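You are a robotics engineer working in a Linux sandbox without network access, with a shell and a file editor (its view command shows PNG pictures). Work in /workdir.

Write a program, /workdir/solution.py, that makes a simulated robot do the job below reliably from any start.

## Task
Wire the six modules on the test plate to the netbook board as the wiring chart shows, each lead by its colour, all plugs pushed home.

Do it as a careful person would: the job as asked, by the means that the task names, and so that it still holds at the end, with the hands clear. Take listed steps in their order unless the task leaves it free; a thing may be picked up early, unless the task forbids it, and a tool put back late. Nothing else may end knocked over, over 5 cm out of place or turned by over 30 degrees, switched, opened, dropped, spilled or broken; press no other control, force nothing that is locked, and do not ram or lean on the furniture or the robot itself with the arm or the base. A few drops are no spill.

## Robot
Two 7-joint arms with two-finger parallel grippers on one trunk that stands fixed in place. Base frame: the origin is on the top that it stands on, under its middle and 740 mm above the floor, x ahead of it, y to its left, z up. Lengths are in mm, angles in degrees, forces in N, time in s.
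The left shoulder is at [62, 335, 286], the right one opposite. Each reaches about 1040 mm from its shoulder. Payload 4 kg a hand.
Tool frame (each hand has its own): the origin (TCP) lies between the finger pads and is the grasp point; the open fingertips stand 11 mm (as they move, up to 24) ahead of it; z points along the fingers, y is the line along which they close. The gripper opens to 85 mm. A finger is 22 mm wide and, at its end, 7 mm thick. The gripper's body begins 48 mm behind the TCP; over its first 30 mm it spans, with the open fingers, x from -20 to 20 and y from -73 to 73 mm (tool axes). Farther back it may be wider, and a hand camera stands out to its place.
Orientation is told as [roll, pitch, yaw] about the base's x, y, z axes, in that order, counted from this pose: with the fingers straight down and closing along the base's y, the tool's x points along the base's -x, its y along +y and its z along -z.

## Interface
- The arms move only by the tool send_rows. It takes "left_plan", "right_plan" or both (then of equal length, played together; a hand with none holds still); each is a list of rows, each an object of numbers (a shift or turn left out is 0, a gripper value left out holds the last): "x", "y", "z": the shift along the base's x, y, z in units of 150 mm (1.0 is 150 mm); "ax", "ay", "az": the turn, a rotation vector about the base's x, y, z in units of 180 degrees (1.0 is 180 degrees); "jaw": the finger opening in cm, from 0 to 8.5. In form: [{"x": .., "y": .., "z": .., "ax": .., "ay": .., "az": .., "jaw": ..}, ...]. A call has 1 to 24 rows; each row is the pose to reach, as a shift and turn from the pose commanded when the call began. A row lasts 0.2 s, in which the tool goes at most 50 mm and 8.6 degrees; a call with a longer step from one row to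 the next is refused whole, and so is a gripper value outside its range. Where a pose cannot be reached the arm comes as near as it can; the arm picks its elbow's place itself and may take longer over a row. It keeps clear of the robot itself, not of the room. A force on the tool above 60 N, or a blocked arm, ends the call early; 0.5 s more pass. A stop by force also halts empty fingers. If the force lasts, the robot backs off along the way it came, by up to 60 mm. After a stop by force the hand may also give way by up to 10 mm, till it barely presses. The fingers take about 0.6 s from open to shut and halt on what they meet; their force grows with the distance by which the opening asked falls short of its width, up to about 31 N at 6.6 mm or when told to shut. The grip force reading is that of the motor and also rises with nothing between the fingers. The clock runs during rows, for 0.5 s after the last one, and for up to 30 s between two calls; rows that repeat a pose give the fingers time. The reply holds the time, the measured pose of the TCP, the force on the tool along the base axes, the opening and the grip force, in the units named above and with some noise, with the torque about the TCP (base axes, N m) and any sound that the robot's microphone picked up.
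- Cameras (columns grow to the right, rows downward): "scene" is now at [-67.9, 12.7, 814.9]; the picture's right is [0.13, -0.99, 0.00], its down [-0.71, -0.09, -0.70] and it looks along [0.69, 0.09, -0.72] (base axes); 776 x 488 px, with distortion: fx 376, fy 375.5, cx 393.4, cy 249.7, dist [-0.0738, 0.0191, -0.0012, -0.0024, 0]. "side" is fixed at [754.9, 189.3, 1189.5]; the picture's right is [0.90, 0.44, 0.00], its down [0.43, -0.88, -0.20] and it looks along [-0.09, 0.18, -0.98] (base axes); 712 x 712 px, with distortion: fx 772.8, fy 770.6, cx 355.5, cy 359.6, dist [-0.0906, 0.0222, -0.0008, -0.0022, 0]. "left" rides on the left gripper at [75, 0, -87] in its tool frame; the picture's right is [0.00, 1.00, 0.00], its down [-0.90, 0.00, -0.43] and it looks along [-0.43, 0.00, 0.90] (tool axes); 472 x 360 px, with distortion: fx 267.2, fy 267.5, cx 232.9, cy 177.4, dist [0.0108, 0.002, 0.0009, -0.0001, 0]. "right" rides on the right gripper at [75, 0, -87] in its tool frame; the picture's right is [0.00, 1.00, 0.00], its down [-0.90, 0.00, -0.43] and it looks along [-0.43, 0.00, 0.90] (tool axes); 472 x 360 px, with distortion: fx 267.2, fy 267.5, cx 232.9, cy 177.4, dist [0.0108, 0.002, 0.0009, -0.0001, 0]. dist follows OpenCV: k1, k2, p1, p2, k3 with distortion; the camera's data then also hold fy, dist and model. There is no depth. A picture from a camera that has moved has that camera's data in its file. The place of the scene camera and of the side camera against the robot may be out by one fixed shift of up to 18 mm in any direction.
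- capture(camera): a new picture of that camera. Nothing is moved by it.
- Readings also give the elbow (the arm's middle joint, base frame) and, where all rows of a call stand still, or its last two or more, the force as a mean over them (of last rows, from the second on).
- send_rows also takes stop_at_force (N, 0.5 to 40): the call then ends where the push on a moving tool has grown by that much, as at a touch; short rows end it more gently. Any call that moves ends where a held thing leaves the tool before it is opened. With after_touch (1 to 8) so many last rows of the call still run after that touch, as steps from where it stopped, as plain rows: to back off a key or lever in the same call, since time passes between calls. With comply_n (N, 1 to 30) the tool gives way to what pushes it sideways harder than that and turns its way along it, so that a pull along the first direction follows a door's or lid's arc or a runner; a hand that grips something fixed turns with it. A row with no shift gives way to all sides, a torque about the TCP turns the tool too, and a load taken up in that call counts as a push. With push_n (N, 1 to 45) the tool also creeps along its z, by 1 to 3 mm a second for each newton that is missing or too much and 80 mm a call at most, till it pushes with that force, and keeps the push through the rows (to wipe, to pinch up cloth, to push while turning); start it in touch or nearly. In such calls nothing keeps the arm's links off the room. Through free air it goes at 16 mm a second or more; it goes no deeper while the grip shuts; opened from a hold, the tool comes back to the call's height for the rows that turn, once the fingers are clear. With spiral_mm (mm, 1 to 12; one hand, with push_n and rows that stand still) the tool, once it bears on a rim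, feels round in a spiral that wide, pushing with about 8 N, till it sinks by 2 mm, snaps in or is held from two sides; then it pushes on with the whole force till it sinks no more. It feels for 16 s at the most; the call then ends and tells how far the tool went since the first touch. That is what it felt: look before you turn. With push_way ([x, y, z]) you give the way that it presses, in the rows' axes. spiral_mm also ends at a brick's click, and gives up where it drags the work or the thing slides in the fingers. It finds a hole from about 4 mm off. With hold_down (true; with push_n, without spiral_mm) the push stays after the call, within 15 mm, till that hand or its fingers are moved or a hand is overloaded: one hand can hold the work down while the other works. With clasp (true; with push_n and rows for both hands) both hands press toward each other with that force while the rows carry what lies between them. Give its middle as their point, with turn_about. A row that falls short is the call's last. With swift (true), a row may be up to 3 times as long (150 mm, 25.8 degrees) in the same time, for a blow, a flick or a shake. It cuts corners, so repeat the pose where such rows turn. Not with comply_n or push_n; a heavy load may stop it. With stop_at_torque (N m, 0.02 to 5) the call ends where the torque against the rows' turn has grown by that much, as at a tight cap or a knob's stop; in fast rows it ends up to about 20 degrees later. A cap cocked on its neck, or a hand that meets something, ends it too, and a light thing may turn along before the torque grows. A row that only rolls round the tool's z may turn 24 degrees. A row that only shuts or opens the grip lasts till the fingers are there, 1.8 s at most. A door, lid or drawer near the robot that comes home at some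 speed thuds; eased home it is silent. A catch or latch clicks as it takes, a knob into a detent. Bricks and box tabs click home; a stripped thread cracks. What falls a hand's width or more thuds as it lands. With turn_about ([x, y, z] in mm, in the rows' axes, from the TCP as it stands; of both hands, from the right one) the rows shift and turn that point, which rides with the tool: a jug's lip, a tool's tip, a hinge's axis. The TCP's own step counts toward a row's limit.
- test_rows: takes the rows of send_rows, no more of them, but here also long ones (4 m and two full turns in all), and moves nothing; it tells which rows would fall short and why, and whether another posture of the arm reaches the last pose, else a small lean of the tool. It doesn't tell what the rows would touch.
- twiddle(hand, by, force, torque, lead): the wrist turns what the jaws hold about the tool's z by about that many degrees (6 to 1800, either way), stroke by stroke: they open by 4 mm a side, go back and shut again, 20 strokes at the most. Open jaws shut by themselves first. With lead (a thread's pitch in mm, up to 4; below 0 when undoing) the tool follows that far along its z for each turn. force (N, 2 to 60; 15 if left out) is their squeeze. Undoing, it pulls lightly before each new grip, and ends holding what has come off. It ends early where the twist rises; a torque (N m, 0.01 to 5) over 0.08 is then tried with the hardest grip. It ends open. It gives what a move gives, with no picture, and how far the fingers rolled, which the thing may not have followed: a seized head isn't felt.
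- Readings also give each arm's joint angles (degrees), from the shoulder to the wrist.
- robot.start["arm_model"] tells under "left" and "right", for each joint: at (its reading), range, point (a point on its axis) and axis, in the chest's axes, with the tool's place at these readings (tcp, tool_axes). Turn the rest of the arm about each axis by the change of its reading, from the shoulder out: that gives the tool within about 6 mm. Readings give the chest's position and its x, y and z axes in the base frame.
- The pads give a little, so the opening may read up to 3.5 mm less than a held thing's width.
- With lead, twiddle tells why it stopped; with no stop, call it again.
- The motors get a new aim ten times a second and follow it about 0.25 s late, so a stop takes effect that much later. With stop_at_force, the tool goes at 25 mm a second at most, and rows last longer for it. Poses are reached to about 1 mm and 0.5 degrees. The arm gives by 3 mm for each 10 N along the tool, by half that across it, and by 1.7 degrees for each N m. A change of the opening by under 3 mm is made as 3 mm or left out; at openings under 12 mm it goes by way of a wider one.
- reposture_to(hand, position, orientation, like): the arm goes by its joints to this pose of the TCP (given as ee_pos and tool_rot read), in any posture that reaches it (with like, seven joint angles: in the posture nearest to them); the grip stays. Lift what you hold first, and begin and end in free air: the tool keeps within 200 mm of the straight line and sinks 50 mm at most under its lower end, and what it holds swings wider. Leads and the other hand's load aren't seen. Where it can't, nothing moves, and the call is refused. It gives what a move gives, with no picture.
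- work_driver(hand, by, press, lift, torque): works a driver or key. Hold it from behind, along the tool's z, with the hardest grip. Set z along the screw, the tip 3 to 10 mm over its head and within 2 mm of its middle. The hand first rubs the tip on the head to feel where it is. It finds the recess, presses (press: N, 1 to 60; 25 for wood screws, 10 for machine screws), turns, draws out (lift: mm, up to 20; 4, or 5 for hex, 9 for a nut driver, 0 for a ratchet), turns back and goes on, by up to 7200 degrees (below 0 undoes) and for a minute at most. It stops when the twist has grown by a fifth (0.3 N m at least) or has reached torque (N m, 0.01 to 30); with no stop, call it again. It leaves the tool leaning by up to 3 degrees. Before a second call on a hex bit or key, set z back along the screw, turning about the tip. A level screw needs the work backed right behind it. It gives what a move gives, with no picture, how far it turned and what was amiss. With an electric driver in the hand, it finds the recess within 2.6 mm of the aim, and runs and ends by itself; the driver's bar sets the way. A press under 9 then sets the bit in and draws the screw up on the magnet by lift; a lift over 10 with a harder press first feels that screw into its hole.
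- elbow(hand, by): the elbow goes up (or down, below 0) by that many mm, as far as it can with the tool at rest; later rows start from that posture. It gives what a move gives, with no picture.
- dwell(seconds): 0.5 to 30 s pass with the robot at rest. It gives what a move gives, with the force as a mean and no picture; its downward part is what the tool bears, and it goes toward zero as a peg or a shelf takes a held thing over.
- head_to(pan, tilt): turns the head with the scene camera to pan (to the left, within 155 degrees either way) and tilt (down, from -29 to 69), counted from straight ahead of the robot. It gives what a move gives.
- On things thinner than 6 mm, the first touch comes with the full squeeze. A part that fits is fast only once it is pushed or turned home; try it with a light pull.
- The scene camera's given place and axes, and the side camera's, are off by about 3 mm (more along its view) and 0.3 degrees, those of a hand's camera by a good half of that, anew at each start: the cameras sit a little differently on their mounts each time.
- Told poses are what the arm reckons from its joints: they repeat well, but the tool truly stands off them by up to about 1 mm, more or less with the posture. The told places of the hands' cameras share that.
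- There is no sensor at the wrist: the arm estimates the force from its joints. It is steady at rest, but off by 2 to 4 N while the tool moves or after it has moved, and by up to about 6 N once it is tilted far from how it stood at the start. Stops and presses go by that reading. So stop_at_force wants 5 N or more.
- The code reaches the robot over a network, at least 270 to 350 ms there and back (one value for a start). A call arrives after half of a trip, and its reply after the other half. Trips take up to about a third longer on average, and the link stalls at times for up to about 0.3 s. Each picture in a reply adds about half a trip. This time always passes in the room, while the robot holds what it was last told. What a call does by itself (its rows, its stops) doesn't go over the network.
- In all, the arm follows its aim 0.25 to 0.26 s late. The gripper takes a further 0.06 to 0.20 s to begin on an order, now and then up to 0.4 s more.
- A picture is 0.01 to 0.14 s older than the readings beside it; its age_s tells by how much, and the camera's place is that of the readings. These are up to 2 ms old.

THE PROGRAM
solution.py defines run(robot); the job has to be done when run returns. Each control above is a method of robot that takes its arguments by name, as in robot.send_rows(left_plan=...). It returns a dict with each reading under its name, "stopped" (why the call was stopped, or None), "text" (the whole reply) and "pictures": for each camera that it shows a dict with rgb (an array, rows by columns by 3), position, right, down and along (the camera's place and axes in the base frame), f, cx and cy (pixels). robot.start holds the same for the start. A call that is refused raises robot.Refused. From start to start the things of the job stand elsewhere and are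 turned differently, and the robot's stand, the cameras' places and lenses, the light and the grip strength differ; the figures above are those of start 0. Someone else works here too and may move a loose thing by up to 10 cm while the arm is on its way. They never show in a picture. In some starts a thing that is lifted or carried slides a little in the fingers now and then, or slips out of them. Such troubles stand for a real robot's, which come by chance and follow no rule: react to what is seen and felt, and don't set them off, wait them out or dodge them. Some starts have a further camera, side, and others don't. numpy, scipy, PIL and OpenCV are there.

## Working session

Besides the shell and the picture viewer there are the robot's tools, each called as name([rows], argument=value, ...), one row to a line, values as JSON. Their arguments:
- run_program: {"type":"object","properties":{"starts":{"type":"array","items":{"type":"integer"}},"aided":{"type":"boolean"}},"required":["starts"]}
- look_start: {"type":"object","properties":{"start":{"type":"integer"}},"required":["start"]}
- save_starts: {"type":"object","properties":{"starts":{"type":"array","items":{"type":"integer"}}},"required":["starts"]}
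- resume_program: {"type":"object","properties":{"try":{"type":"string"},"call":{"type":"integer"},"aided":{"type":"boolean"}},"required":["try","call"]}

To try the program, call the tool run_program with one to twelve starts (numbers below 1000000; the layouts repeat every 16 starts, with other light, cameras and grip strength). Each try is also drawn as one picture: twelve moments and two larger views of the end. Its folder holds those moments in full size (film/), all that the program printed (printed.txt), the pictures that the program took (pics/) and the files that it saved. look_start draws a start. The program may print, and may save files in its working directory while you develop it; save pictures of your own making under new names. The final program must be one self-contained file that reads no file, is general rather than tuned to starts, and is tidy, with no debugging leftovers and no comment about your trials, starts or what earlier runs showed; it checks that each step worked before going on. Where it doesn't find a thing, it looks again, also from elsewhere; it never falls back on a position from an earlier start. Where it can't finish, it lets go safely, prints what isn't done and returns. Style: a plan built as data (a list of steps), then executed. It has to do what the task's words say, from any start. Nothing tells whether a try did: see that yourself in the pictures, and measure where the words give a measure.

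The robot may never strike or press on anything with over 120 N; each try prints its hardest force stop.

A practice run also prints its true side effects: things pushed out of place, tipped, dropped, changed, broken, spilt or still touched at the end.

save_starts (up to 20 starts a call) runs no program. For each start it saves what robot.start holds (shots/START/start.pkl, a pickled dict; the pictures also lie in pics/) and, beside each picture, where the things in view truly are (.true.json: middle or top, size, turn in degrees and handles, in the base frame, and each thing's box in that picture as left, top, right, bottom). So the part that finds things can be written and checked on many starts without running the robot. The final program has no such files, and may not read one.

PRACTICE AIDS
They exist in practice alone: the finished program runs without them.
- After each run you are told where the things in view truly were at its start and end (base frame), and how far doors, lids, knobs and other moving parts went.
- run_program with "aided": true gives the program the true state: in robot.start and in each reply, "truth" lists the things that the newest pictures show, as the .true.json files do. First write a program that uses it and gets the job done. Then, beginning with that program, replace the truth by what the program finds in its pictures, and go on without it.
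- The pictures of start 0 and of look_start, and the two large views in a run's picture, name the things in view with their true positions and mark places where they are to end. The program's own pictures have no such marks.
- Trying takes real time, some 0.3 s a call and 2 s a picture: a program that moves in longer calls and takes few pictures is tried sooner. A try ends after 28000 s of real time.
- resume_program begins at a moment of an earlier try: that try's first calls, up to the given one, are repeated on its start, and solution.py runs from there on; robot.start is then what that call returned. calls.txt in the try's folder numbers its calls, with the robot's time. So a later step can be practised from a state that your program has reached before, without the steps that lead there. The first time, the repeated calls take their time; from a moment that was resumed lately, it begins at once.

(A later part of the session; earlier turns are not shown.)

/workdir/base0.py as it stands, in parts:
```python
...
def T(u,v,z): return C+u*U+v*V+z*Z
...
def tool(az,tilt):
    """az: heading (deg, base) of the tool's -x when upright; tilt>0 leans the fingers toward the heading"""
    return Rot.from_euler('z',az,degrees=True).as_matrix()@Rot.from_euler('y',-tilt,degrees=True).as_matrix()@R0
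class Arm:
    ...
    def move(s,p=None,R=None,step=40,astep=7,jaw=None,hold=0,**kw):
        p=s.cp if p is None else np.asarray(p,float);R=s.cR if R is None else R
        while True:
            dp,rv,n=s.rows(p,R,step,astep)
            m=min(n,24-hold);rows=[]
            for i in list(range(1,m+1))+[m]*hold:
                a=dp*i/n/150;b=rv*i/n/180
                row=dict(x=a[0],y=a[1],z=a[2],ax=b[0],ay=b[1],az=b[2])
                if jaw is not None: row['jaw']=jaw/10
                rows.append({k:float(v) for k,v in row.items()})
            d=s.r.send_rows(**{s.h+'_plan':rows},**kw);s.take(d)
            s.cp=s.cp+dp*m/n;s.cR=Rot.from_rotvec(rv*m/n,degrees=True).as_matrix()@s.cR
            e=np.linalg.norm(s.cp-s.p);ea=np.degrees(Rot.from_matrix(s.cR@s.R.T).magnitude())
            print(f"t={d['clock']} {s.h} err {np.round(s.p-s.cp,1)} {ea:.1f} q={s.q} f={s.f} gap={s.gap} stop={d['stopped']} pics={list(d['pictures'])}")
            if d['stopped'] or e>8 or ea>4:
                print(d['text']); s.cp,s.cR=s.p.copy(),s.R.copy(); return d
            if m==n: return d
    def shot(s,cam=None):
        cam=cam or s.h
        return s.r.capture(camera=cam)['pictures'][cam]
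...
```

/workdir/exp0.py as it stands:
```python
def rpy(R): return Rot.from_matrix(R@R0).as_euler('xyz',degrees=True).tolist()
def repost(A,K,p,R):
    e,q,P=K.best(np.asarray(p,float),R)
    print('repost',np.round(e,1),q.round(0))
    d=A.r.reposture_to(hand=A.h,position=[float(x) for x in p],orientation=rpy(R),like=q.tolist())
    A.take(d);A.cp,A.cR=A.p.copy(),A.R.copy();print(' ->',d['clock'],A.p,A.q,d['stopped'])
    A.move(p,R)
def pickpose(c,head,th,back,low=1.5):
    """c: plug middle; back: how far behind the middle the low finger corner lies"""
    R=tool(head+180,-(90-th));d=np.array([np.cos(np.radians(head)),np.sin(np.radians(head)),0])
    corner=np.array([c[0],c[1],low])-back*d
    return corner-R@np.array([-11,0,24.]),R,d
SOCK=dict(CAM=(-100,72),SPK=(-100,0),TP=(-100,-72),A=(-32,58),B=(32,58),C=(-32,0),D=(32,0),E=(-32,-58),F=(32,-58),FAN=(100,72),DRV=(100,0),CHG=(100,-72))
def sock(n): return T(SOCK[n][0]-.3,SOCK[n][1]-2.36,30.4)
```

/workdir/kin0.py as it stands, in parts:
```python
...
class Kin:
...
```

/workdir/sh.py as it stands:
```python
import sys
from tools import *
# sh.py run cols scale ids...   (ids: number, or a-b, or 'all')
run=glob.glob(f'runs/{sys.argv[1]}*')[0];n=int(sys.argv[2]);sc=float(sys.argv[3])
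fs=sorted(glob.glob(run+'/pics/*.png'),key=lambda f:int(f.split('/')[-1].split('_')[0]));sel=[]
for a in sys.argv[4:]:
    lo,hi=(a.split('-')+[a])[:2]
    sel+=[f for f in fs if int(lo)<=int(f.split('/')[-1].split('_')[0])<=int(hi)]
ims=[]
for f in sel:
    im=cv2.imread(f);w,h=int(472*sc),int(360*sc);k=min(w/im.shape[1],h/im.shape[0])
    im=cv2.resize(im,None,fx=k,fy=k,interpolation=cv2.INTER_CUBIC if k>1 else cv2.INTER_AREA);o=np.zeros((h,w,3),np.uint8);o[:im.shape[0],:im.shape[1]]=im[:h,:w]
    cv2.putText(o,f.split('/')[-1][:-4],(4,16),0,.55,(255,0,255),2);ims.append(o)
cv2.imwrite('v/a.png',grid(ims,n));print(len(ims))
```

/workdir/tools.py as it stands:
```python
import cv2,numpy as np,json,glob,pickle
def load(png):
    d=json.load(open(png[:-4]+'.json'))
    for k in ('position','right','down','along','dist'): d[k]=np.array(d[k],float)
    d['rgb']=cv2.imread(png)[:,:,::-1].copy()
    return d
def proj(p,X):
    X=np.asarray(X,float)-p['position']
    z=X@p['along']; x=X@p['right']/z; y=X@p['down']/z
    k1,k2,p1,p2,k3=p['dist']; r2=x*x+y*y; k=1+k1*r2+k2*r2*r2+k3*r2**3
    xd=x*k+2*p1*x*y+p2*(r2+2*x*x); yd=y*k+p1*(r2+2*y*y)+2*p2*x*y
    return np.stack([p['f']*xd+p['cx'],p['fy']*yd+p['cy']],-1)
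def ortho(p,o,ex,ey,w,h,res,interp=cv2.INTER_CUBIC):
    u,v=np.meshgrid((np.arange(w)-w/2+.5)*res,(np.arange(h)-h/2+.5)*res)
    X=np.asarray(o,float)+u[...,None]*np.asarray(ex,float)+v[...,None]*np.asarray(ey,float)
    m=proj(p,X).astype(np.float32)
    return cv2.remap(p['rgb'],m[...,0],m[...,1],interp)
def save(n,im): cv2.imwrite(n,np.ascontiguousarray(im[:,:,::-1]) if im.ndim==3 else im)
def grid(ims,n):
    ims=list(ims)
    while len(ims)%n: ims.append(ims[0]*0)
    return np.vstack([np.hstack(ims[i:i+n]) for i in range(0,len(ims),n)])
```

View /workdir/v/a.png

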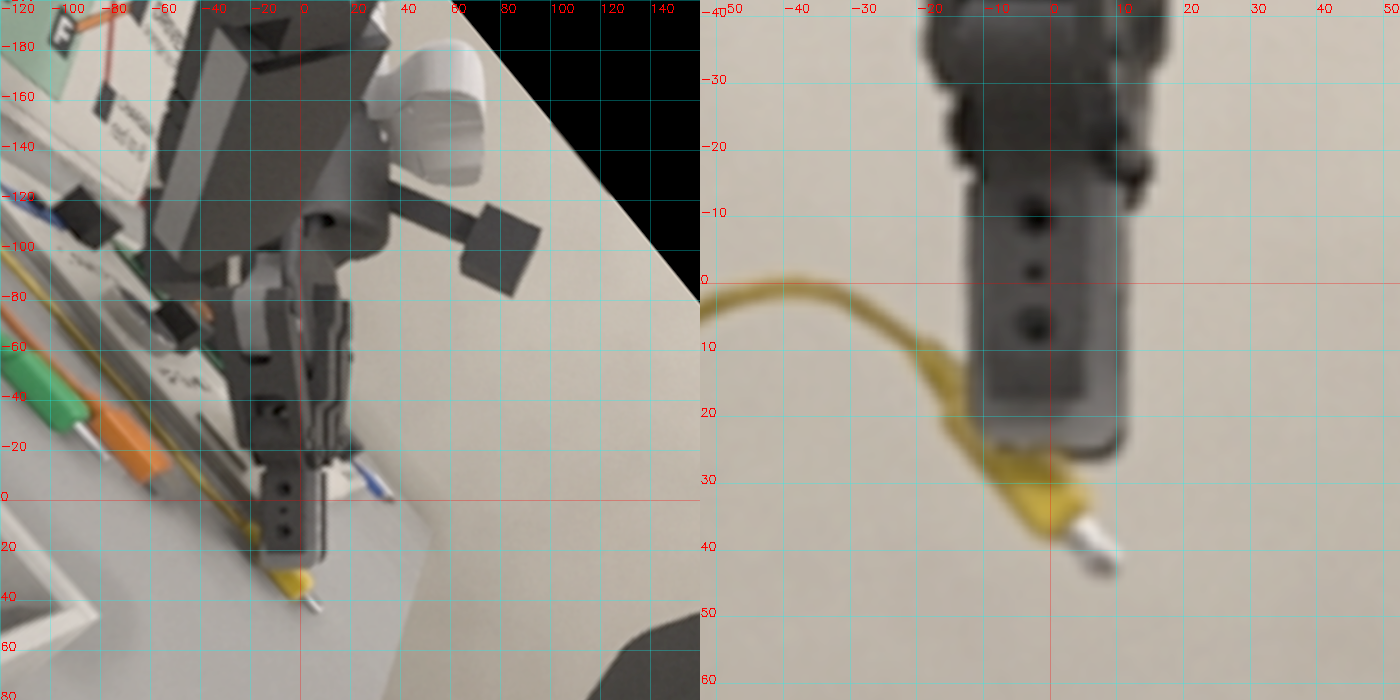

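```bash
cd /workdir; cat base0.py kin0.py exp0.py > solution.py; cat >> solution.py <<'E'
def truth(d,col):
    for t in d.get('truth',[]):
        if t['name'].startswith(col+' plug'):
            c=np.array(t['centre'])-C;print('   TRUTH',t['name'],np.round([c@U,c@V,c[2]],1),t['yaw'],t['tilt'],t['foot_top_z'])
def run(robot):
    L=Arm(robot,'left');Rr=Arm(robot,'right')
    print(list(robot.start))
    th=40;a=np.array([np.sin(np.radians(th)),0,np.cos(np.radians(th))]);tip=np.array([-1.4,0,29.5])+18*a
    R=tool(133,th);L.move(T(-200,-100,330),R)
    L.move(T(100,0,330),tool(90,th),astep=5)
    R=tool(60,th)
    L.move(T(200,20,300),R,astep=5)
    s=sock('FAN')
    L.move(s+[0,0,60]+T(60,0,0)-C-R@tip,R,step=20);truth(robot.capture(camera='side'),'yellow')
    L.move(s+[0,0,4]-R@tip,R,step=10,hold=2);L.shot()
    for z in np.arange(2,-15,-1.):
        d=L.move(s+[0,0,z]-R@tip,R,hold=2);print('   z',z,d['left_moment'],[l for l in d['text'].split('\n') if 'sound' in l or 'click' in l or 'mean' in l])
        if L.f[2]>40 or d['stopped']: break
    L.shot()
    L.move(L.p,R,hold=1)
    L.move(jaw=30,hold=3);L.shot()
    L.move(L.p-40*R[:,2],R);L.shot()
    L.move(L.p+[0,0,120],tool(60,-10));L.shot();truth(robot.capture(camera='side'),'yellow');L.shot('scene')
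E
```

```text
(no output)
```

resume_program(try="runs/003_start1", call=32, aided=true)

```text
start 1: the program ran to its end; ended at 98 s after 34 calls; force stops 0; side effects: none; picture: runs/004_start1/film.png
truly, at the start (base frame, mm): white lead middle [830.0, 602.0, 2.0]; white plug middle [899.0, 490.0, 5.0], turned 32.0 degrees; white plug middle [760.0, 714.0, 5.0], turned 32.0 degrees; green lead middle [368.0, 246.0, 2.0]; green plug middle [470.0, 159.0, 6.0], turned 50.0 degrees; green plug middle [265.0, 332.0, 6.0], turned 50.0 degrees; blue lead middle [774.0, 559.0, 2.0]; blue plug middle [868.0, 467.0, 5.0], turned 46.0 degrees; blue plug middle [680.0, 650.0, 5.0], turned 46.0 degrees; yellow lead middle [489.0, 249.0, 2.0]; yellow plug middle [578.0, 152.0, 6.0], turned 43.0 degrees; yellow plug middle [399.0, 346.0, 6.0], turned 43.0 degrees; orange lead middle [406.0, 256.0, 2.0]; orange plug middle [505.0, 169.0, 5.0], turned 49.0 degrees; orange plug middle [306.0, 342.0, 5.0], turned 49.0 degrees; red lead middle [730.0, 660.0, 2.0]
truly, at the end (base frame, mm): white lead middle [830.0, 602.0, 2.0]; white plug middle [899.0, 490.0, 5.0], turned 32.0 degrees; white plug middle [760.0, 714.0, 5.0], turned 32.0 degrees; green lead middle [368.0, 246.0, 2.0]; green plug middle [470.0, 159.0, 6.0], turned 50.0 degrees; green plug middle [265.0, 332.0, 6.0], turned 50.0 degrees; blue lead middle [774.0, 559.0, 2.0]; blue plug middle [868.0, 467.0, 5.0], turned 46.0 degrees; blue plug middle [680.0, 650.0, 5.0], turned 46.0 degrees; yellow lead middle [662.0, 587.0, 45.0]; yellow plug middle [645.0, 516.0, 42.0], turned -30.0 degrees; yellow plug middle [727.0, 588.0, 6.0], turned -137.0 degrees; orange lead middle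 [406.0, 256.0, 2.0]; orange plug middle [505.0, 169.0, 5.0], turned 49.0 degrees; orange plug middle [306.0, 342.0, 5.0], turned 49.0 degrees; red lead middle [730.0, 660.0, 2.0]
3, 101.6, 33.6, 15.2, 84.9] f=[-2.1  1.5  6. ] gap=10.8 stop=None pics=[]
   z -7.0 [-0.03, -0.28, -0.19] ['left_mean force: [-2.07, 1.55, 5.96]', 'right_mean force: [2.85, -0.57, 0.2]']
t=80.2 left err [0.6 0.1 3.3] 0.3 q=[22.7, 52.0, 35.4, 101.6, 33.6, 15.1, 84.8] f=[-2.3  1.3  7.2] gap=10.8 stop=None pics=[]
   z -8.0 [-0.04, -0.29, -0.17] ['left_mean force: [-2.34, 1.31, 7.04]', 'right_mean force: [2.83, -0.54, 0.18]']
t=81.5 left err [0.6 0.1 4.3] 0.3 q=[22.8, 52.1, 35.5, 101.6, 33.6, 15.1, 84.8] f=[-2.7  1.2  7.9] gap=10.8 stop=None pics=[]
   z -9.0 [-0.03, -0.31, -0.17] ['left_mean force: [-2.58, 1.12, 7.92]', 'right_mean force: [2.84, -0.53, 0.17]']
t=82.9 left err [0.6 0.2 4.6] 0.2 q=[22.9, 52.2, 35.6, 101.7, 33.6, 15.0, 84.6] f=[-3.1  0.9  9. ] gap=10.8 stop=None pics=[]
   z -10.0 [0.0, -0.3, -0.16] ['left_mean force: [-3.13, 0.91, 9.1]', 'right_mean force: [2.86, -0.54, 0.15]']
t=84.3 left err [0.6 0.1 5.2] 0.4 q=[23.0, 52.3, 35.7, 101.7, 33.6, 14.9, 84.5] f=[-3.6  0.5 11. ] gap=10.8 stop=None pics=[]
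   z -11.0 [0.01, -0.28, -0.17] ['left_mean force: [-3.63, 0.52, 10.82]', 'right_mean force: [2.86, -0.55, 0.13]']
t=85.7 left err [0.6 0.1 6.2] 0.4 q=[23.0, 52.3, 35.7, 101.7, 33.6, 14.9, 84.5] f=[-4.   0.5 11.6] gap=10.8 stop=None pics=[]
   z -12.0 [0.02, -0.29, -0.19] ['left_mean force: [-3.79, 0.44, 11.51]', 'right_mean force: [2.86, -0.55, 0.14]']
t=87.1 left err [0.5 0.  6.8] 0.4 q=[23.1, 52.4, 35.8, 101.7, 33.6, 14.8, 84.3] f=[-4.4  0.3 13.2] gap=10.8 stop=None pics=[]
   z -13.0 [0.04, -0.3, -0.17] ['left_mean force: [-4.41, 0.29, 13.05]', 'right_mean force: [2.87, -0.56, 0.14]']
t=88.5 left err [0.5 0.  7.5] 0.4 q=[23.2, 52.5, 35.9, 101.7, 33.6, 14.8, 84.2] f=[-4.7  0.2 14.4] gap=10.8 stop=None pics=[]
   z -14.0 [0.08, -0.28, -0.16] ['left_mean force: [-4.92, 0.11, 14.31]', 'right_mean force: [2.87, -0.55, 0.16]']
t=90.1 left err [0.1 0.2 0.1] 0.2 q=[22.5, 52.1, 35.2, 101.6, 33.8, 15.0, 84.8] f=[-0.3  2.7  1. ] gap=10.8 stop=None pics=[]
t=91.9 left err [ 0.2 -0.2 -0.1] 0.2 q=[22.5, 52.1, 35.2, 101.6, 33.7, 15.1, 84.8] f=[-0.7  1.8 -0.1] gap=30.1 stop=None pics=[]
t=93.3 left err [0.6 0.3 0.3] 0.2 q=[26.4, 47.6, 36.3, 103.7, 31.7, 18.4, 86.8] f=[0.  1.3 0.4] gap=30.1 stop=None pics=[]
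t=96.1 left err [ 0.7 -0.3  0. ] 0.3 q=[-20.9, 47.9, -6.7, 51.4, -2.1, 88.1, 136.1] f=[ 1.3 -0.2 -1. ] gap=30.1 stop=None pics=[]
   TRUTH yellow plug [100.4  69.3  42. ] -30.0 2 [24.0, 60.0]
   TRUTH yellow plug [209.3  62.2   6. ] -137.0 90 [0.0, 11.0]
```

```bash
cd /workdir; grep -v '^   z' runs/004_start1/printed.txt | sed 's/q=\[[^]]*\]//' | cut -c1-120; python3 sh.py 004 3 1.3 1-200
```

```text
['stopped', 'text', 'clock', 'left_ee_pos', 'left_tool_rot', 'left_wrist_force', 'left_moment', 'left_finger_gap', 'left
t=53.6 left err [  3.2  -5.2 -46. ] 12.0  f=[-0.2 -1.2 -0.1] gap=10.8 stop=None pics=[]
clock: 53.6
left_ee_pos: [555.5, 178.7, 284.0]
left_tool_rot: [0.0, -28.0, 133.0]
left_wrist_force: [-0.2, -1.2, -0.1]
left_moment: [0.11, -0.21, -0.25]
left_finger_gap: 10.8
left_grasp_force: 37.0
left_joint angles: [28.6, 52.6, 18.9, 35.3, 0.0, 117.6, 33.3]
left_elbow: [357.1, 174.1, 540.0]
left hand out of reach, approached as far as the arm can: row 5 (row 5: joint 6 at its end (1 is at the shoulder); short
right_ee_pos: [427.2, -2.6, 114.3]
right_tool_rot: [-0.2, -53.3, 45.2]
right_wrist_force: [2.8, -0.6, 0.1]
right_moment: [-0.08, 0.27, 0.42]
right_finger_gap: 85.2
right_grasp_force: 0.0
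right_joint angles: [43.3, 39.0, 7.0, 144.9, 9.9, -57.6, 175.6]
right_elbow: [257.0, -152.1, 612.0]
left joints allow a turn about the tool's z of: [150.0, -210.0]
chest position: [-0.1, -0.1, 285.9]
chest axes: [[1.0, 0.0, 0.0], [0.0, 1.0, 0.0], [0.0, 0.0, 1.0]]
head pan, tilt: [26.6, 54.6]
t=56.2 left err [0.3 0.7 0.5] 0.1  f=[-1.8 -0.4 -0.2] gap=10.8 stop=None pics=[]
t=58.2 left err [ 0.1 -0.4  0.5] 0.2  f=[-1.4  1.1  0.9] gap=11.2 stop=None pics=[]
t=61.0 left err [ 0.8 -0.1  0. ] 0.2  f=[-0.3  1.9 -0.1] gap=10.8 stop=None pics=[]
   TRUTH yellow plug [160.5  68.6 109. ] -29.0 1 [91.0, 127.0]
   TRUTH yellow plug [212.8  62.9  10. ] -40.0 65 [-4.0, 25.0]
t=64.5 left err [ 0.8  0.4 -0.2] 0.1  f=[-0.6  0.5  0.2] gap=10.8 stop=None pics=[]
t=66.3 left err [ 0.7  0.4 -0.4] 0.2  f=[-0.6  0.8  0.9] gap=10.8 stop=None pics=[]
t=67.7 left err [0.4 0.3 0. ] 0.2  f=[-0.4  0.6  0.8] gap=10.8 stop=None pics=[]
t=69.1 left err [ 0.7  0.2 -0.3] 0.2  f=[-0.5  0.2  0.5] gap=10.8 stop=None pics=[]
t=70.5 left err [ 0.5  0.5 -0.3] 0.2  f=[-0.5  0.5  0.8] gap=10.8 stop=None pics=[]
t=71.8 left err [0.5 0.5 0.2] 0.1  f=[-1.6 -0.6  1.6] gap=10.8 stop=None pics=[]
t=73.2 left err [0.6 0.3 0.4] 0.2  f=[-1.1  2.8  0.9] gap=10.8 stop=None pics=[]
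t=74.6 left err [0.8 0.6 0.6] 0.2  f=[-1.1  2.3  3.2] gap=10.8 stop=None pics=[]
t=76.0 left err [0.8 0.5 1.5] 0.2  f=[-1.3  1.9  4.1] gap=10.8 stop=None pics=[]
t=77.4 left err [0.7 0.3 2.1] 0.2  f=[-1.8  1.8  5.2] gap=10.8 stop=None pics=[]
t=78.8 left err [0.7 0.3 3.1] 0.3  f=[-2.1  1.5  6. ] gap=10.8 stop=None pics=[]
t=80.2 left err [0.6 0.1 3.3] 0.3  f=[-2.3  1.3  7.2] gap=10.8 stop=None pics=[]
t=81.5 left err [0.6 0.1 4.3] 0.3  f=[-2.7  1.2  7.9] gap=10.8 stop=None pics=[]
t=82.9 left err [0.6 0.2 4.6] 0.2  f=[-3.1  0.9  9. ] gap=10.8 stop=None pics=[]
t=84.3 left err [0.6 0.1 5.2] 0.4  f=[-3.6  0.5 11. ] gap=10.8 stop=None pics=[]
t=85.7 left err [0.6 0.1 6.2] 0.4  f=[-4.   0.5 11.6] gap=10.8 stop=None pics=[]
t=87.1 left err [0.5 0.  6.8] 0.4  f=[-4.4  0.3 13.2] gap=10.8 stop=None pics=[]
t=88.5 left err [0.5 0.  7.5] 0.4  f=[-4.7  0.2 14.4] gap=10.8 stop=None pics=[]
t=90.1 left err [0.1 0.2 0.1] 0.2  f=[-0.3  2.7  1. ] gap=10.8 stop=None pics=[]
t=91.9 left err [ 0.2 -0.2 -0.1] 0.2  f=[-0.7  1.8 -0.1] gap=30.1 stop=None pics=[]
t=93.3 left err [0.6 0.3 0.3] 0.2  f=[0.  1.3 0.4] gap=30.1 stop=None pics=[]
t=96.1 left err [ 0.7 -0.3  0. ] 0.3  f=[ 1.3 -0.2 -1. ] gap=30.1 stop=None pics=[]
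   TRUTH yellow plug [100.4  69.3  42. ] -30.0 2 [24.0, 60.0]
   TRUTH yellow plug [209.3  62.2   6. ] -137.0 90 [0.0, 11.0]
8
```

View /workdir/v/a.png

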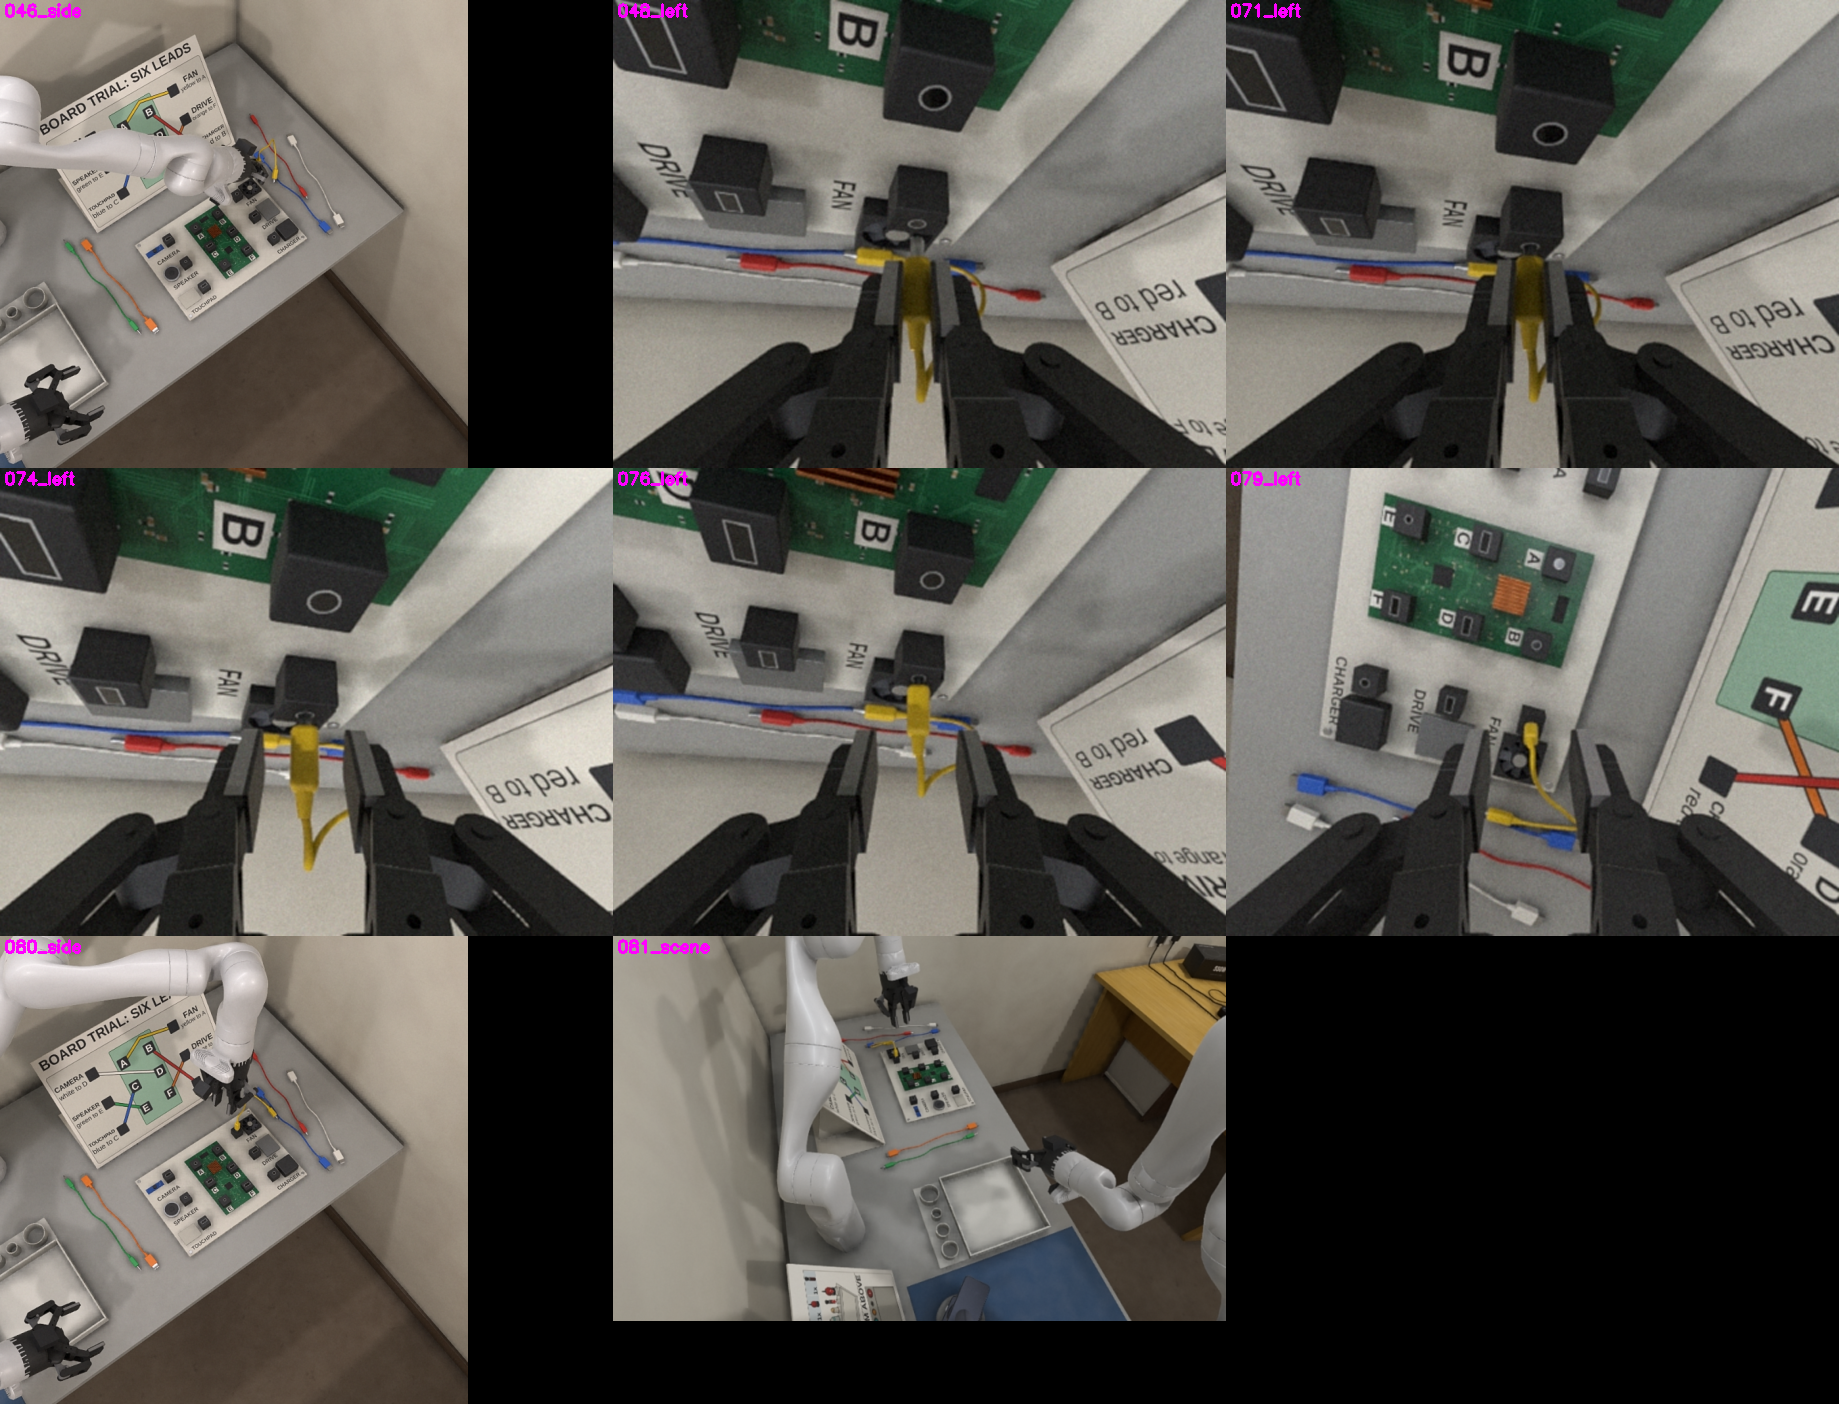

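```bash
cd /workdir; tail -16 runs/004_start1/calls.txt | tr '\n' ';'; cat >> exp0.py <<'E'
def truth(d,col):
    for t in d.get('truth',[]):
        if t['name'].startswith(col+' plug'):
            c=np.array(t['centre'])-C;print('   TRUTH',t['name'],np.round([c@U,c@V,c[2]],1),t['yaw'],t['tilt'],t['foot_top_z'])
def extra(d):
    return [l for l in d['text'].split('\n') if not l.startswith(('left_','right_','clock','chest','head','left joints','right joints'))]
E
sed -i 's/print(f"t={d\[.clock.\]} {s.h} err.*$/print(f"t={d[\x27clock\x27]} {s.h} z={s.p[2]} err {np.round(s.p-s.cp,1)} {ea:.1f} f={s.f} gap={s.gap}",d["stopped"] or "",*extra(d))/; s/print(d\[.text.\]); s.cp/print(s.q); s.cp/; s/e>8 or ea>4/e>25 or ea>6/' base0.py
cat base0.py kin0.py exp0.py > solution.py; cat >> solution.py <<'E'
def run(robot):
    L=Arm(robot,'left');Rr=Arm(robot,'right')
    th=40;a=np.array([np.sin(np.radians(th)),0,np.cos(np.radians(th))]);tip=np.array([-1.4,0,29.5])+18*a
    R=tool(60,th);s=sock('FAN')
    L.cp,L.cR=s+[0,0,-14]-R@tip,R
    for z in np.arange(-15,-35,-1.):
        d=L.move(s+[0,0,z]-R@tip,R,hold=2)
        if L.f[2]>35 or d['stopped']: break
    L.shot();truth(robot.capture(camera='side'),'yellow')
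    L.move(L.p,R,hold=1)
    p=L.cp.copy()
    for z in range(1,8): L.move(p+[0,0,z],hold=2)
    L.move(p,hold=2)
    L.move(jaw=30,hold=3);L.shot()
    L.move(L.p-40*R[:,2],R);L.shot()
    L.move(L.p+[0,0,120],tool(60,-10));truth(robot.capture(camera='side'),'yellow')
E
```

```text
51 81.5 s send_rows;52 82.9 s send_rows;53 84.3 s send_rows;54 85.7 s send_rows;55 87.1 s send_rows;56 88.5 s send_rows;57 88.8 s capture;58 90.1 s send_rows;59 91.9 s send_rows;60 92.2 s capture;61 93.3 s send_rows;62 93.6 s capture;63 96.1 s send_rows;64 96.4 s capture;65 96.9 s capture;66 97.3 s capture;
```

resume_program(try="runs/004_start1", call=56, aided=true)

```text
start 1: the program ran to its end; ended at 133 s after 35 calls; force stops 0; side effects: none; picture: runs/005_start1/film.png
truly, at the start (base frame, mm): white lead middle [830.0, 602.0, 2.0]; white plug middle [899.0, 490.0, 5.0], turned 32.0 degrees; white plug middle [760.0, 714.0, 5.0], turned 32.0 degrees; green lead middle [368.0, 246.0, 2.0]; green plug middle [470.0, 159.0, 6.0], turned 50.0 degrees; green plug middle [265.0, 332.0, 6.0], turned 50.0 degrees; blue lead middle [774.0, 559.0, 2.0]; blue plug middle [868.0, 467.0, 5.0], turned 46.0 degrees; blue plug middle [680.0, 650.0, 5.0], turned 46.0 degrees; yellow lead middle [489.0, 249.0, 2.0]; yellow plug middle [578.0, 152.0, 6.0], turned 43.0 degrees; yellow plug middle [399.0, 346.0, 6.0], turned 43.0 degrees; orange lead middle [406.0, 256.0, 2.0]; orange plug middle [505.0, 169.0, 5.0], turned 49.0 degrees; orange plug middle [306.0, 342.0, 5.0], turned 49.0 degrees; red lead middle [730.0, 660.0, 2.0]
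truly, at the end (base frame, mm): white lead middle [830.0, 602.0, 2.0]; white plug middle [899.0, 490.0, 5.0], turned 32.0 degrees; white plug middle [760.0, 714.0, 5.0], turned 32.0 degrees; green lead middle [368.0, 246.0, 2.0]; green plug middle [470.0, 159.0, 6.0], turned 50.0 degrees; green plug middle [265.0, 332.0, 6.0], turned 50.0 degrees; blue lead middle [774.0, 559.0, 2.0]; blue plug middle [868.0, 467.0, 5.0], turned 46.0 degrees; blue plug middle [680.0, 650.0, 5.0], turned 46.0 degrees; yellow lead middle [662.0, 588.0, 43.0]; yellow plug middle [645.0, 516.0, 38.0], turned -30.0 degrees; yellow plug middle [727.0, 588.0, 6.0], turned -137.0 degrees; orange lead middle [406.0, 256.0, 2.0]; orange plug middle [505.0, 169.0, 5.0], turned 49.0 degrees; orange plug middle [306.0, 342.0, 5.0], turned 49.0 degrees; red lead middle [730.0, 660.0, 2.0]
t=89.9 left z=63.4 err [0.4 0.1 8.3] 0.6 f=[-5.6  0.1 16.3] gap=10.8 
t=91.3 left z=63.4 err [0.4 0.1 9.3] 0.6 f=[-5.7  0.1 16.7] gap=10.8 
t=92.7 left z=62.9 err [ 0.4 -0.1  9.8] 0.7 f=[-6.3  0.  18.4] gap=10.8 
t=94.0 left z=62.6 err [ 0.4 -0.1 10.5] 0.7 f=[-6.8 -0.2 19.7] gap=10.8 
t=95.4 left z=58.9 err [ 0.5 -0.1  7.8] 0.5 f=[-6.   0.4 15.6] gap=10.8  heard: snap
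t=96.8 left z=58.9 err [ 0.5 -0.2  8.8] 0.6 f=[-6.2  0.3 16.3] gap=10.8 
t=98.2 left z=58.5 err [ 0.5 -0.2  9.4] 0.6 f=[-6.5  0.3 17.8] gap=10.8 
t=99.6 left z=58.4 err [ 0.4 -0.2 10.3] 0.8 f=[-7.1  0.1 20.3] gap=10.8 
t=101.0 left z=58.4 err [ 0.4 -0.3 11.3] 0.8 f=[-7.7 -0.2 22. ] gap=10.8 
t=102.4 left z=58.6 err [ 0.5 -0.3 12.5] 1.0 f=[-8.2 -0.5 23.8] gap=10.8 
t=103.7 left z=58.6 err [ 0.4 -0.4 13.5] 1.1 f=[-8.7 -0.9 25.5] gap=10.8 
t=105.1 left z=58.5 err [ 0.4 -0.4 14.4] 1.2 f=[-9.2 -1.4 27.3] gap=10.8 
t=106.5 left z=58.5 err [ 0.4 -0.4 15.4] 1.2 f=[-9.9 -1.8 29. ] gap=10.8 
t=107.9 left z=58.5 err [ 0.4 -0.4 16.4] 1.3 f=[-9.8 -2.  29. ] gap=10.8 
t=109.3 left z=58.4 err [ 0.4 -0.4 17.3] 1.3 f=[-10.4  -2.4  30.7] gap=10.8 
t=110.7 left z=58.4 err [ 0.3 -0.5 18.3] 1.4 f=[-11.1  -2.7  32.4] gap=10.8 
t=112.1 left z=58.3 err [ 0.3 -0.5 19.2] 1.5 f=[-11.7  -2.8  34.1] gap=10.8 
t=113.5 left z=58.3 err [ 0.3 -0.5 20.2] 1.6 f=[-12.3  -3.1  36. ] gap=10.8 
   TRUTH yellow plug [99.7 70.  37. ] -29.0 1 [20.0, 55.0]
   TRUTH yellow plug [209.3  62.2   6. ] -144.0 90 [0.0, 11.0]
t=115.6 left z=58.8 err [0.2 0.6 0.5] 0.1 f=[-1.6  3.   1.1] gap=10.8 
t=117.0 left z=58.8 err [ 0.2  0.5 -0.5] 0.2 f=[-2.4  4.2  0.4] gap=10.8 
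t=118.3 left z=58.8 err [ 0.3  0.6 -1.5] 0.3 f=[-1.9  4.5 -1. ] gap=10.8 
t=119.7 left z=58.9 err [ 0.3  0.6 -2.4] 0.2 f=[-1.3  4.8 -2.8] gap=10.8 
t=121.1 left z=58.9 err [ 0.3  0.6 -3.4] 0.3 f=[-0.6  5.2 -4.4] gap=10.8 
t=122.5 left z=58.9 err [ 0.3  0.6 -4.4] 0.3 f=[ 0.1  5.3 -6.1] gap=10.8 
t=123.9 left z=59.0 err [ 0.4  0.6 -5.3] 0.4 f=[ 0.6  5.8 -7.9] gap=10.8 
t=125.3 left z=59.0 err [ 0.4  0.7 -6.3] 0.5 f=[ 1.3  6.  -9.7] gap=10.8 
t=126.7 left z=58.9 err [0.3 0.5 0.6] 0.4 f=[-3.1  3.9  2.1] gap=10.8 
t=128.4 left z=57.8 err [ 0.5 -0.3 -0.5] 0.3 f=[-0.8  0.6  0.4] gap=30.1 
t=129.9 left z=88.4 err [-0. -0. -0.] 0.3 f=[-0.6  1.2  0.4] gap=30.1 
t=132.8 left z=209.1 err [ 0.7 -0.1  0.7] 0.1 f=[ 0.9 -0.1 -0.7] gap=30.1 
   TRUTH yellow plug [100.4  69.3  38. ] -30.0 2 [20.0, 55.0]
   TRUTH yellow plug [209.3  62.2   6. ] -137.0 90 [0.0, 11.0]
```

```bash
cd /workdir; cat base0.py kin0.py exp0.py > solution.py; cat >> solution.py <<'E'
import io,contextlib
def quiet(f,*a,**k):
    with contextlib.redirect_stdout(io.StringIO()): return f(*a,**k)
def run(robot):
    L=Arm(robot,'left')
    th=40;c=np.array([505,169,4.5])
    p,R,d=pickpose(c,-41,th,9,low=1.0)
    L.move(p+[0,0,40],R,jaw=35,hold=1);L.move(p,R,step=10,hold=1);L.move(p+L.cp-L.p,R,hold=1)
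    L.move(jaw=0,hold=4);L.shot()
    tip=L.R.T@(c+17.5*d-L.p);print(tip)
    L.move(p+[0,0,200],R,step=20)
    R=tool(135,th);s=sock('CAM')
    L.move(T(-230,-30,220),tool(135,0))
    L.move(T(-200,60,150),R)
    L.move(s+[0,0,40]-R@tip,R);truth(robot.capture(camera='side'),'orange')
    L.move(s+[0,0,3]-R@tip,R,step=10,hold=2);L.shot();print(L.q)
    def probe(du,dv,rot=(0,0,0)):
        R2=Rot.from_rotvec(rot[0]*U+rot[1]*V+rot[2]*Z,degrees=True).as_matrix()@R
        o=s+du*U+dv*V-R2@tip
        quiet(L.move,o+[0,0,3],R2,step=10,hold=1);e=L.p-L.cp;e[2]=0
        o=o-e
        quiet(L.move,o+[0,0,-7],R2,step=2,hold=2)
        t=L.p+L.R@tip-s;f=L.f
        print('probe',du,dv,rot,'tip',np.round([t@U,t@V,t[2]],1),'f',np.round([f@U,f@V,f[2]],1),*extra(L.d))
        quiet(L.move,o+[0,0,3],R2,step=5)
    probe(0,0)
    for k in (1,2,3,-1,-2,-3): probe(k,0)
    for k in (1,2,3,-1,-2,-3): probe(0,k)
    for k in (5,10,15): probe(0,0,(0,0,k))
    for k in (5,10,15,-10): probe(0,0,(k,0,0))
    for k in (5,10): probe(0,0,(0,k,0))
    probe(0,0);L.shot()
    L.move(s+[0,0,1]-R@tip,R,step=10,hold=1)
    d=L.move(hold=14,push_n=35,push_way=[0,0,-1]);print(d['text']);L.shot()
    truth(robot.capture(camera='side'),'orange')
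E
```

```text
(no output)
```

resume_program(try="runs/003_start1", call=3, aided=true)

```text
start 1: the program ran to its end; ended at 156 s after 86 calls; force stops 0; side effects: orange test lead a is still touched; picture: runs/006_start1/film.png
truly, at the start (base frame, mm): white lead middle [830.0, 602.0, 2.0]; white plug middle [899.0, 490.0, 5.0], turned 32.0 degrees; white plug middle [760.0, 714.0, 5.0], turned 32.0 degrees; green lead middle [368.0, 246.0, 2.0]; green plug middle [470.0, 159.0, 6.0], turned 50.0 degrees; green plug middle [265.0, 332.0, 6.0], turned 50.0 degrees; blue lead middle [774.0, 559.0, 2.0]; blue plug middle [868.0, 467.0, 5.0], turned 46.0 degrees; blue plug middle [680.0, 650.0, 5.0], turned 46.0 degrees; yellow lead middle [489.0, 249.0, 2.0]; yellow plug middle [578.0, 152.0, 6.0], turned 43.0 degrees; yellow plug middle [399.0, 346.0, 6.0], turned 43.0 degrees; orange lead middle [406.0, 256.0, 2.0]; orange plug middle [505.0, 169.0, 5.0], turned 49.0 degrees; orange plug middle [306.0, 342.0, 5.0], turned 49.0 degrees; red lead middle [730.0, 660.0, 2.0]
truly, at the end (base frame, mm): white lead middle [830.0, 602.0, 2.0]; white plug middle [899.0, 490.0, 5.0], turned 32.0 degrees; white plug middle [760.0, 714.0, 5.0], turned 32.0 degrees; green lead middle [367.0, 247.0, 2.0]; green plug middle [470.0, 161.0, 6.0], turned 51.0 degrees; green plug middle [265.0, 333.0, 6.0], turned 50.0 degrees; blue lead middle [774.0, 559.0, 2.0]; blue plug middle [868.0, 467.0, 5.0], turned 46.0 degrees; blue plug middle [680.0, 650.0, 5.0], turned 46.0 degrees; yellow lead middle [489.0, 249.0, 2.0]; yellow plug middle [578.0, 152.0, 6.0], turned 43.0 degrees; yellow plug middle [399.0, 346.0, 6.0], turned 43.0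 degrees; orange lead middle [441.0, 375.0, 50.0]; orange plug middle [503.0, 374.0, 38.0], turned 45.0 degrees; orange plug middle [397.0, 286.0, 9.0], turned 90.0 degrees; red lead middle [730.0, 660.0, 2.0]

probe 1 0 (0, 0, 0) tip [ 1.1 -0.1 -4.2] f [-2.8  0.   8.1]
probe 2 0 (0, 0, 0) tip [ 2.4 -0.2 -1.6] f [-1.6 -0.3 11.3]
probe 3 0 (0, 0, 0) tip [ 3.7 -0.1 -1.5] f [-3.4 -0.3 11.1]
probe -1 0 (0, 0, 0) tip [ 0.4 -0.2 -4.2] f [-1.2 -0.6  6.2]
probe -2 0 (0, 0, 0) tip [-1.6 -0.2 -1.8] f [-2.1 -0.3 11.5]
probe -3 0 (0, 0, 0) tip [-2.4  0.3 -1.6] f [-2.3  0.  11.1]
probe 0 1 (0, 0, 0) tip [ 0.3  0.4 -4. ] f [ 0.5 -1.1  6.6]
probe 0 2 (0, 0, 0) tip [ 0.5  2.1 -4.4] f [-1.3 -1.8  5.7]
probe 0 3 (0, 0, 0) tip [ 0.9  2.9 -4. ] f [-2.9 -0.4  6.8]
probe 0 -1 (0, 0, 0) tip [ 0.7 -0.8 -1.2] f [-3.7 -0.4 11.4]
probe 0 -2 (0, 0, 0) tip [ 0.8 -2.2 -1.2] f [-1.6 -0.6 10.8]
probe 0 -3 (0, 0, 0) tip [ 0.6 -3.4 -1.4] f [-1.9 -0.1 11.2]
probe 0 0 (0, 0, 5) tip [ 0.7  0.3 -1.4] f [-2.8  1.6 10.8]
probe 0 0 (0, 0, 10) tip [ 0.7  0.1 -1.4] f [-2.   1.6 13.1]
probe 0 0 (0, 0, 15) tip [ 0.6  0.  -1.2] f [-4.2  0.5 12.2]
probe 0 0 (5, 0, 0) tip [ 0.6  0.5 -1.4] f [-3.6 -0.2 10.2]
probe 0 0 (10, 0, 0) tip [ 0.8  0.  -0.7] f [-4.5  0.4 12.9]
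probe 0 0 (15, 0, 0) tip [ 0.8  0.3 -0.6] f [-2.4 -0.1 13. ]
probe 0 0 (-10, 0, 0) tip [ 0.5  0.1 -2.1] f [-3.2  0.9  9.7]
probe 0 0 (0, 5, 0) tip [ 1.  -0.2 -1.2] f [-2.2  0.2 10.2]
probe 0 0 (0, 10, 0) tip [ 1.2  0.2 -1.1] f [-2.1  2.  13.9]
probe 0 0 (0, 0, 0) tip [ 0.7  1.1 -4.2] f [-2.2  0.4  5.7]
t=151.5 left z=69.7 err [0.4 0.1 0.5] 0.3 f=[-1.1 -1.1  0.2] gap=16.7 
t=155.3 left z=56.8 err [  1.   -0.  -12.4] 1.1 f=[-6.5 -4.2 35.7] gap=16.7  heard: snap
clock: 155.3
left_ee_pos: [517.5, 359.8, 56.8]
left_tool_rot: [-0.5, -41.0, 135.6]
left_wrist_force: [-6.5, -4.2, 35.7]
left_mean force: [-4.88, -3.72, 28.03]
left_moment: [0.35, 0.16, -0.16]
left_finger_gap: 16.7
left_grasp_force: 37.0
left_joint angles: [31.2, 67.7, 45.9, 69.4, -12.6, 84.7, 52.0]
left_elbow: [398.1, 133.8, 441.9]
right_ee_pos: [499.0, -336.6, 244.3]
right_tool_rot: [0.1, -0.1, -0.1]
right_wrist_force: [0.4, -0.3, 0.1]
right_mean force: [0.36, -0.2, 0.11]
right_moment: [0.02, 0.11, 0.01]
right_finger_gap: 85.2
right_grasp_force: 0.1
right_joint angles: [-29.7, 27.0, -42.9, 91.3, 19.3, 69.3, 163.0]
right_elbow: [218.8, -429.3, 663.0]
left joints allow a turn about the tool's z of: [170.0, -260.0]
chest position: [-0.1, -0.0, 285.7]
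chest axes: [[1.0, 0.0, 0.0006], [0.0, 1.0, 0.0004], [-0.0006, -0.0004, 1.0]]
head pan, tilt: [26.6, 54.6]
heard: snap
   TRUTH orange plug [-100.4   69.3   38. ] 45.0 0 [20.0, 55.0]
   TRUTH orange plug [-237.6   82.     9. ] 90.0 88 [0.0, 18.0]
```

```bash
cd /workdir; head -16 runs/006_start1/printed.txt | cut -c1-150; head -20 runs/006_start1/calls.txt | tr '\n' ';';  python3 sh.py 006 3 1.3 1-200
cat base0.py kin0.py exp0.py > solution.py; cat >> solution.py <<'E'
import io,contextlib
def quiet(f,*a,**k):
    with contextlib.redirect_stdout(io.StringIO()): return f(*a,**k)
def run(robot):
    L=Arm(robot,'left');K=Kin(pickle.load(open('/workdir/shots/1/start.pkl','rb')),'left') if 0 else None
    th=40;tip=np.array([8.5,0,42.4])
    R=tool(135,th);s=sock('CAM')
    def probe(du,dv,rot=(0,0,0)):
        R2=Rot.from_rotvec(rot[0]*U+rot[1]*V+rot[2]*Z,degrees=True).as_matrix()@R
        o=s+du*U+dv*V-R2@tip
        quiet(L.move,o+[0,0,3],R2,step=10,hold=1);e=L.p-L.cp;e[2]=0
        o=o-e
        quiet(L.move,o+[0,0,-7],R2,step=2,hold=2)
        t=L.p+L.R@tip-s;f=L.f
        print('probe',du,dv,rot,'tip',np.round([t@U,t@V,t[2]],1),'f',np.round([f@U,f@V,f[2]],1),*extra(L.d))
        quiet(L.move,o+[0,0,3],R2,step=5)
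    for k in (0,1,2,3,4,5): probe(0,k)
    for k in (4,8,12,16): probe(0,2,(0,0,k))
    for k in (4,8,12,16,-4,-8,-12,-16): probe(0,2,(k,0,0))
    for k in (4,8,12): probe(0,2,(0,k,0))
    probe(0,2);L.shot()
    L.move(T(-100,20,200),tool(135,10))
    L.move(T(-100,20,200),tool(225,10))
    L.move(T(-100,0,200),tool(315,10))
    R=tool(315,th);s=sock('TP')
    L.move(s+[0,0,40]-R@tip,R);truth(robot.capture(camera='side'),'orange')
    for k in (1,0,-1,-2,-3,-4): probe(0,k)
    L.move(s+[0,0,1]-2*V-R@tip,R,step=10,hold=1);L.shot()
    d=L.move(hold=14,push_n=35,push_way=[0,0,-1]);L.shot()
    truth(robot.capture(camera='side'),'orange')
E
```

```text
t=20.7 left z=64.9 err [0.2 0.5 0. ] 0.2 f=[ 1.4  0.9 -0.7] gap=34.7 
t=22.5 left z=26.0 err [0.7 0.7 1.1] 0.2 f=[ 1.  -0.1  1.8] gap=34.4 
t=23.7 left z=25.2 err [1.4 0.4 1.5] 0.2 f=[1.4 0.8 4.4] gap=34.4 
t=25.9 left z=24.4 err [0.3 0.1 0.7] 0.2 f=[0.7 0.4 0.1] gap=17.1 
[ 9.06924832 -0.58030264 41.76626422]
t=29.5 left z=225.7 err [0.3 1.1 0.8] 0.1 f=[ 0.   0.6 -1.7] gap=17.1 
t=32.3 left z=220.5 err [-0.6  1.3  0.5] 0.1 f=[ 0.1  0.7 -0.4] gap=17.1 
t=34.3 left z=150.6 err [0.6 0.8 0.6] 0.4 f=[-1.7 -2.7  1.1] gap=17.1 
t=35.8 left z=108.1 err [ 0.1  0.7 -0.1] 0.1 f=[-1.4 -1.4 -0.2] gap=17.1 
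   TRUTH orange plug [-100.4   69.3   88. ] 45.0 1 [71.0, 106.0]
   TRUTH orange plug [-228.4   72.8   11. ] 86.0 71 [-3.0, 25.0]
t=38.2 left z=71.2 err [ 0.4  0.3 -0. ] 0.1 f=[-1.9 -1.1  0.1] gap=17.1 
[31.9, 66.1, 47.6, 70.4, -13.4, 84.9, 54.1]
probe 0 0 (0, 0, 0) tip [ 1.  -0.  -4.1] f [-1.1  0.   4.7]
probe 1 0 (0, 0, 0) tip [ 1.1 -0.1 -4.2] f [-2.8  0.   8.1]
probe 2 0 (0, 0, 0) tip [ 2.4 -0.2 -1.6] f [-1.6 -0.3 11.3]
1 3.2 s send_rows;2 16.6 s reposture_to;3 17.7 s send_rows;4 20.7 s send_rows;5 22.5 s send_rows;6 23.7 s send_rows;7 25.9 s send_rows;8 26.2 s capture;9 29.5 s send_rows;10 32.3 s send_rows;11 34.3 s send_rows;12 35.8 s send_rows;13 36.1 s capture;14 38.2 s send_rows;15 38.5 s capture;16 39.9 s send_rows;17 42.2 s send_rows;18 43.4 s send_rows;19 44.6 s send_rows;20 47.0 s send_rows;6
```

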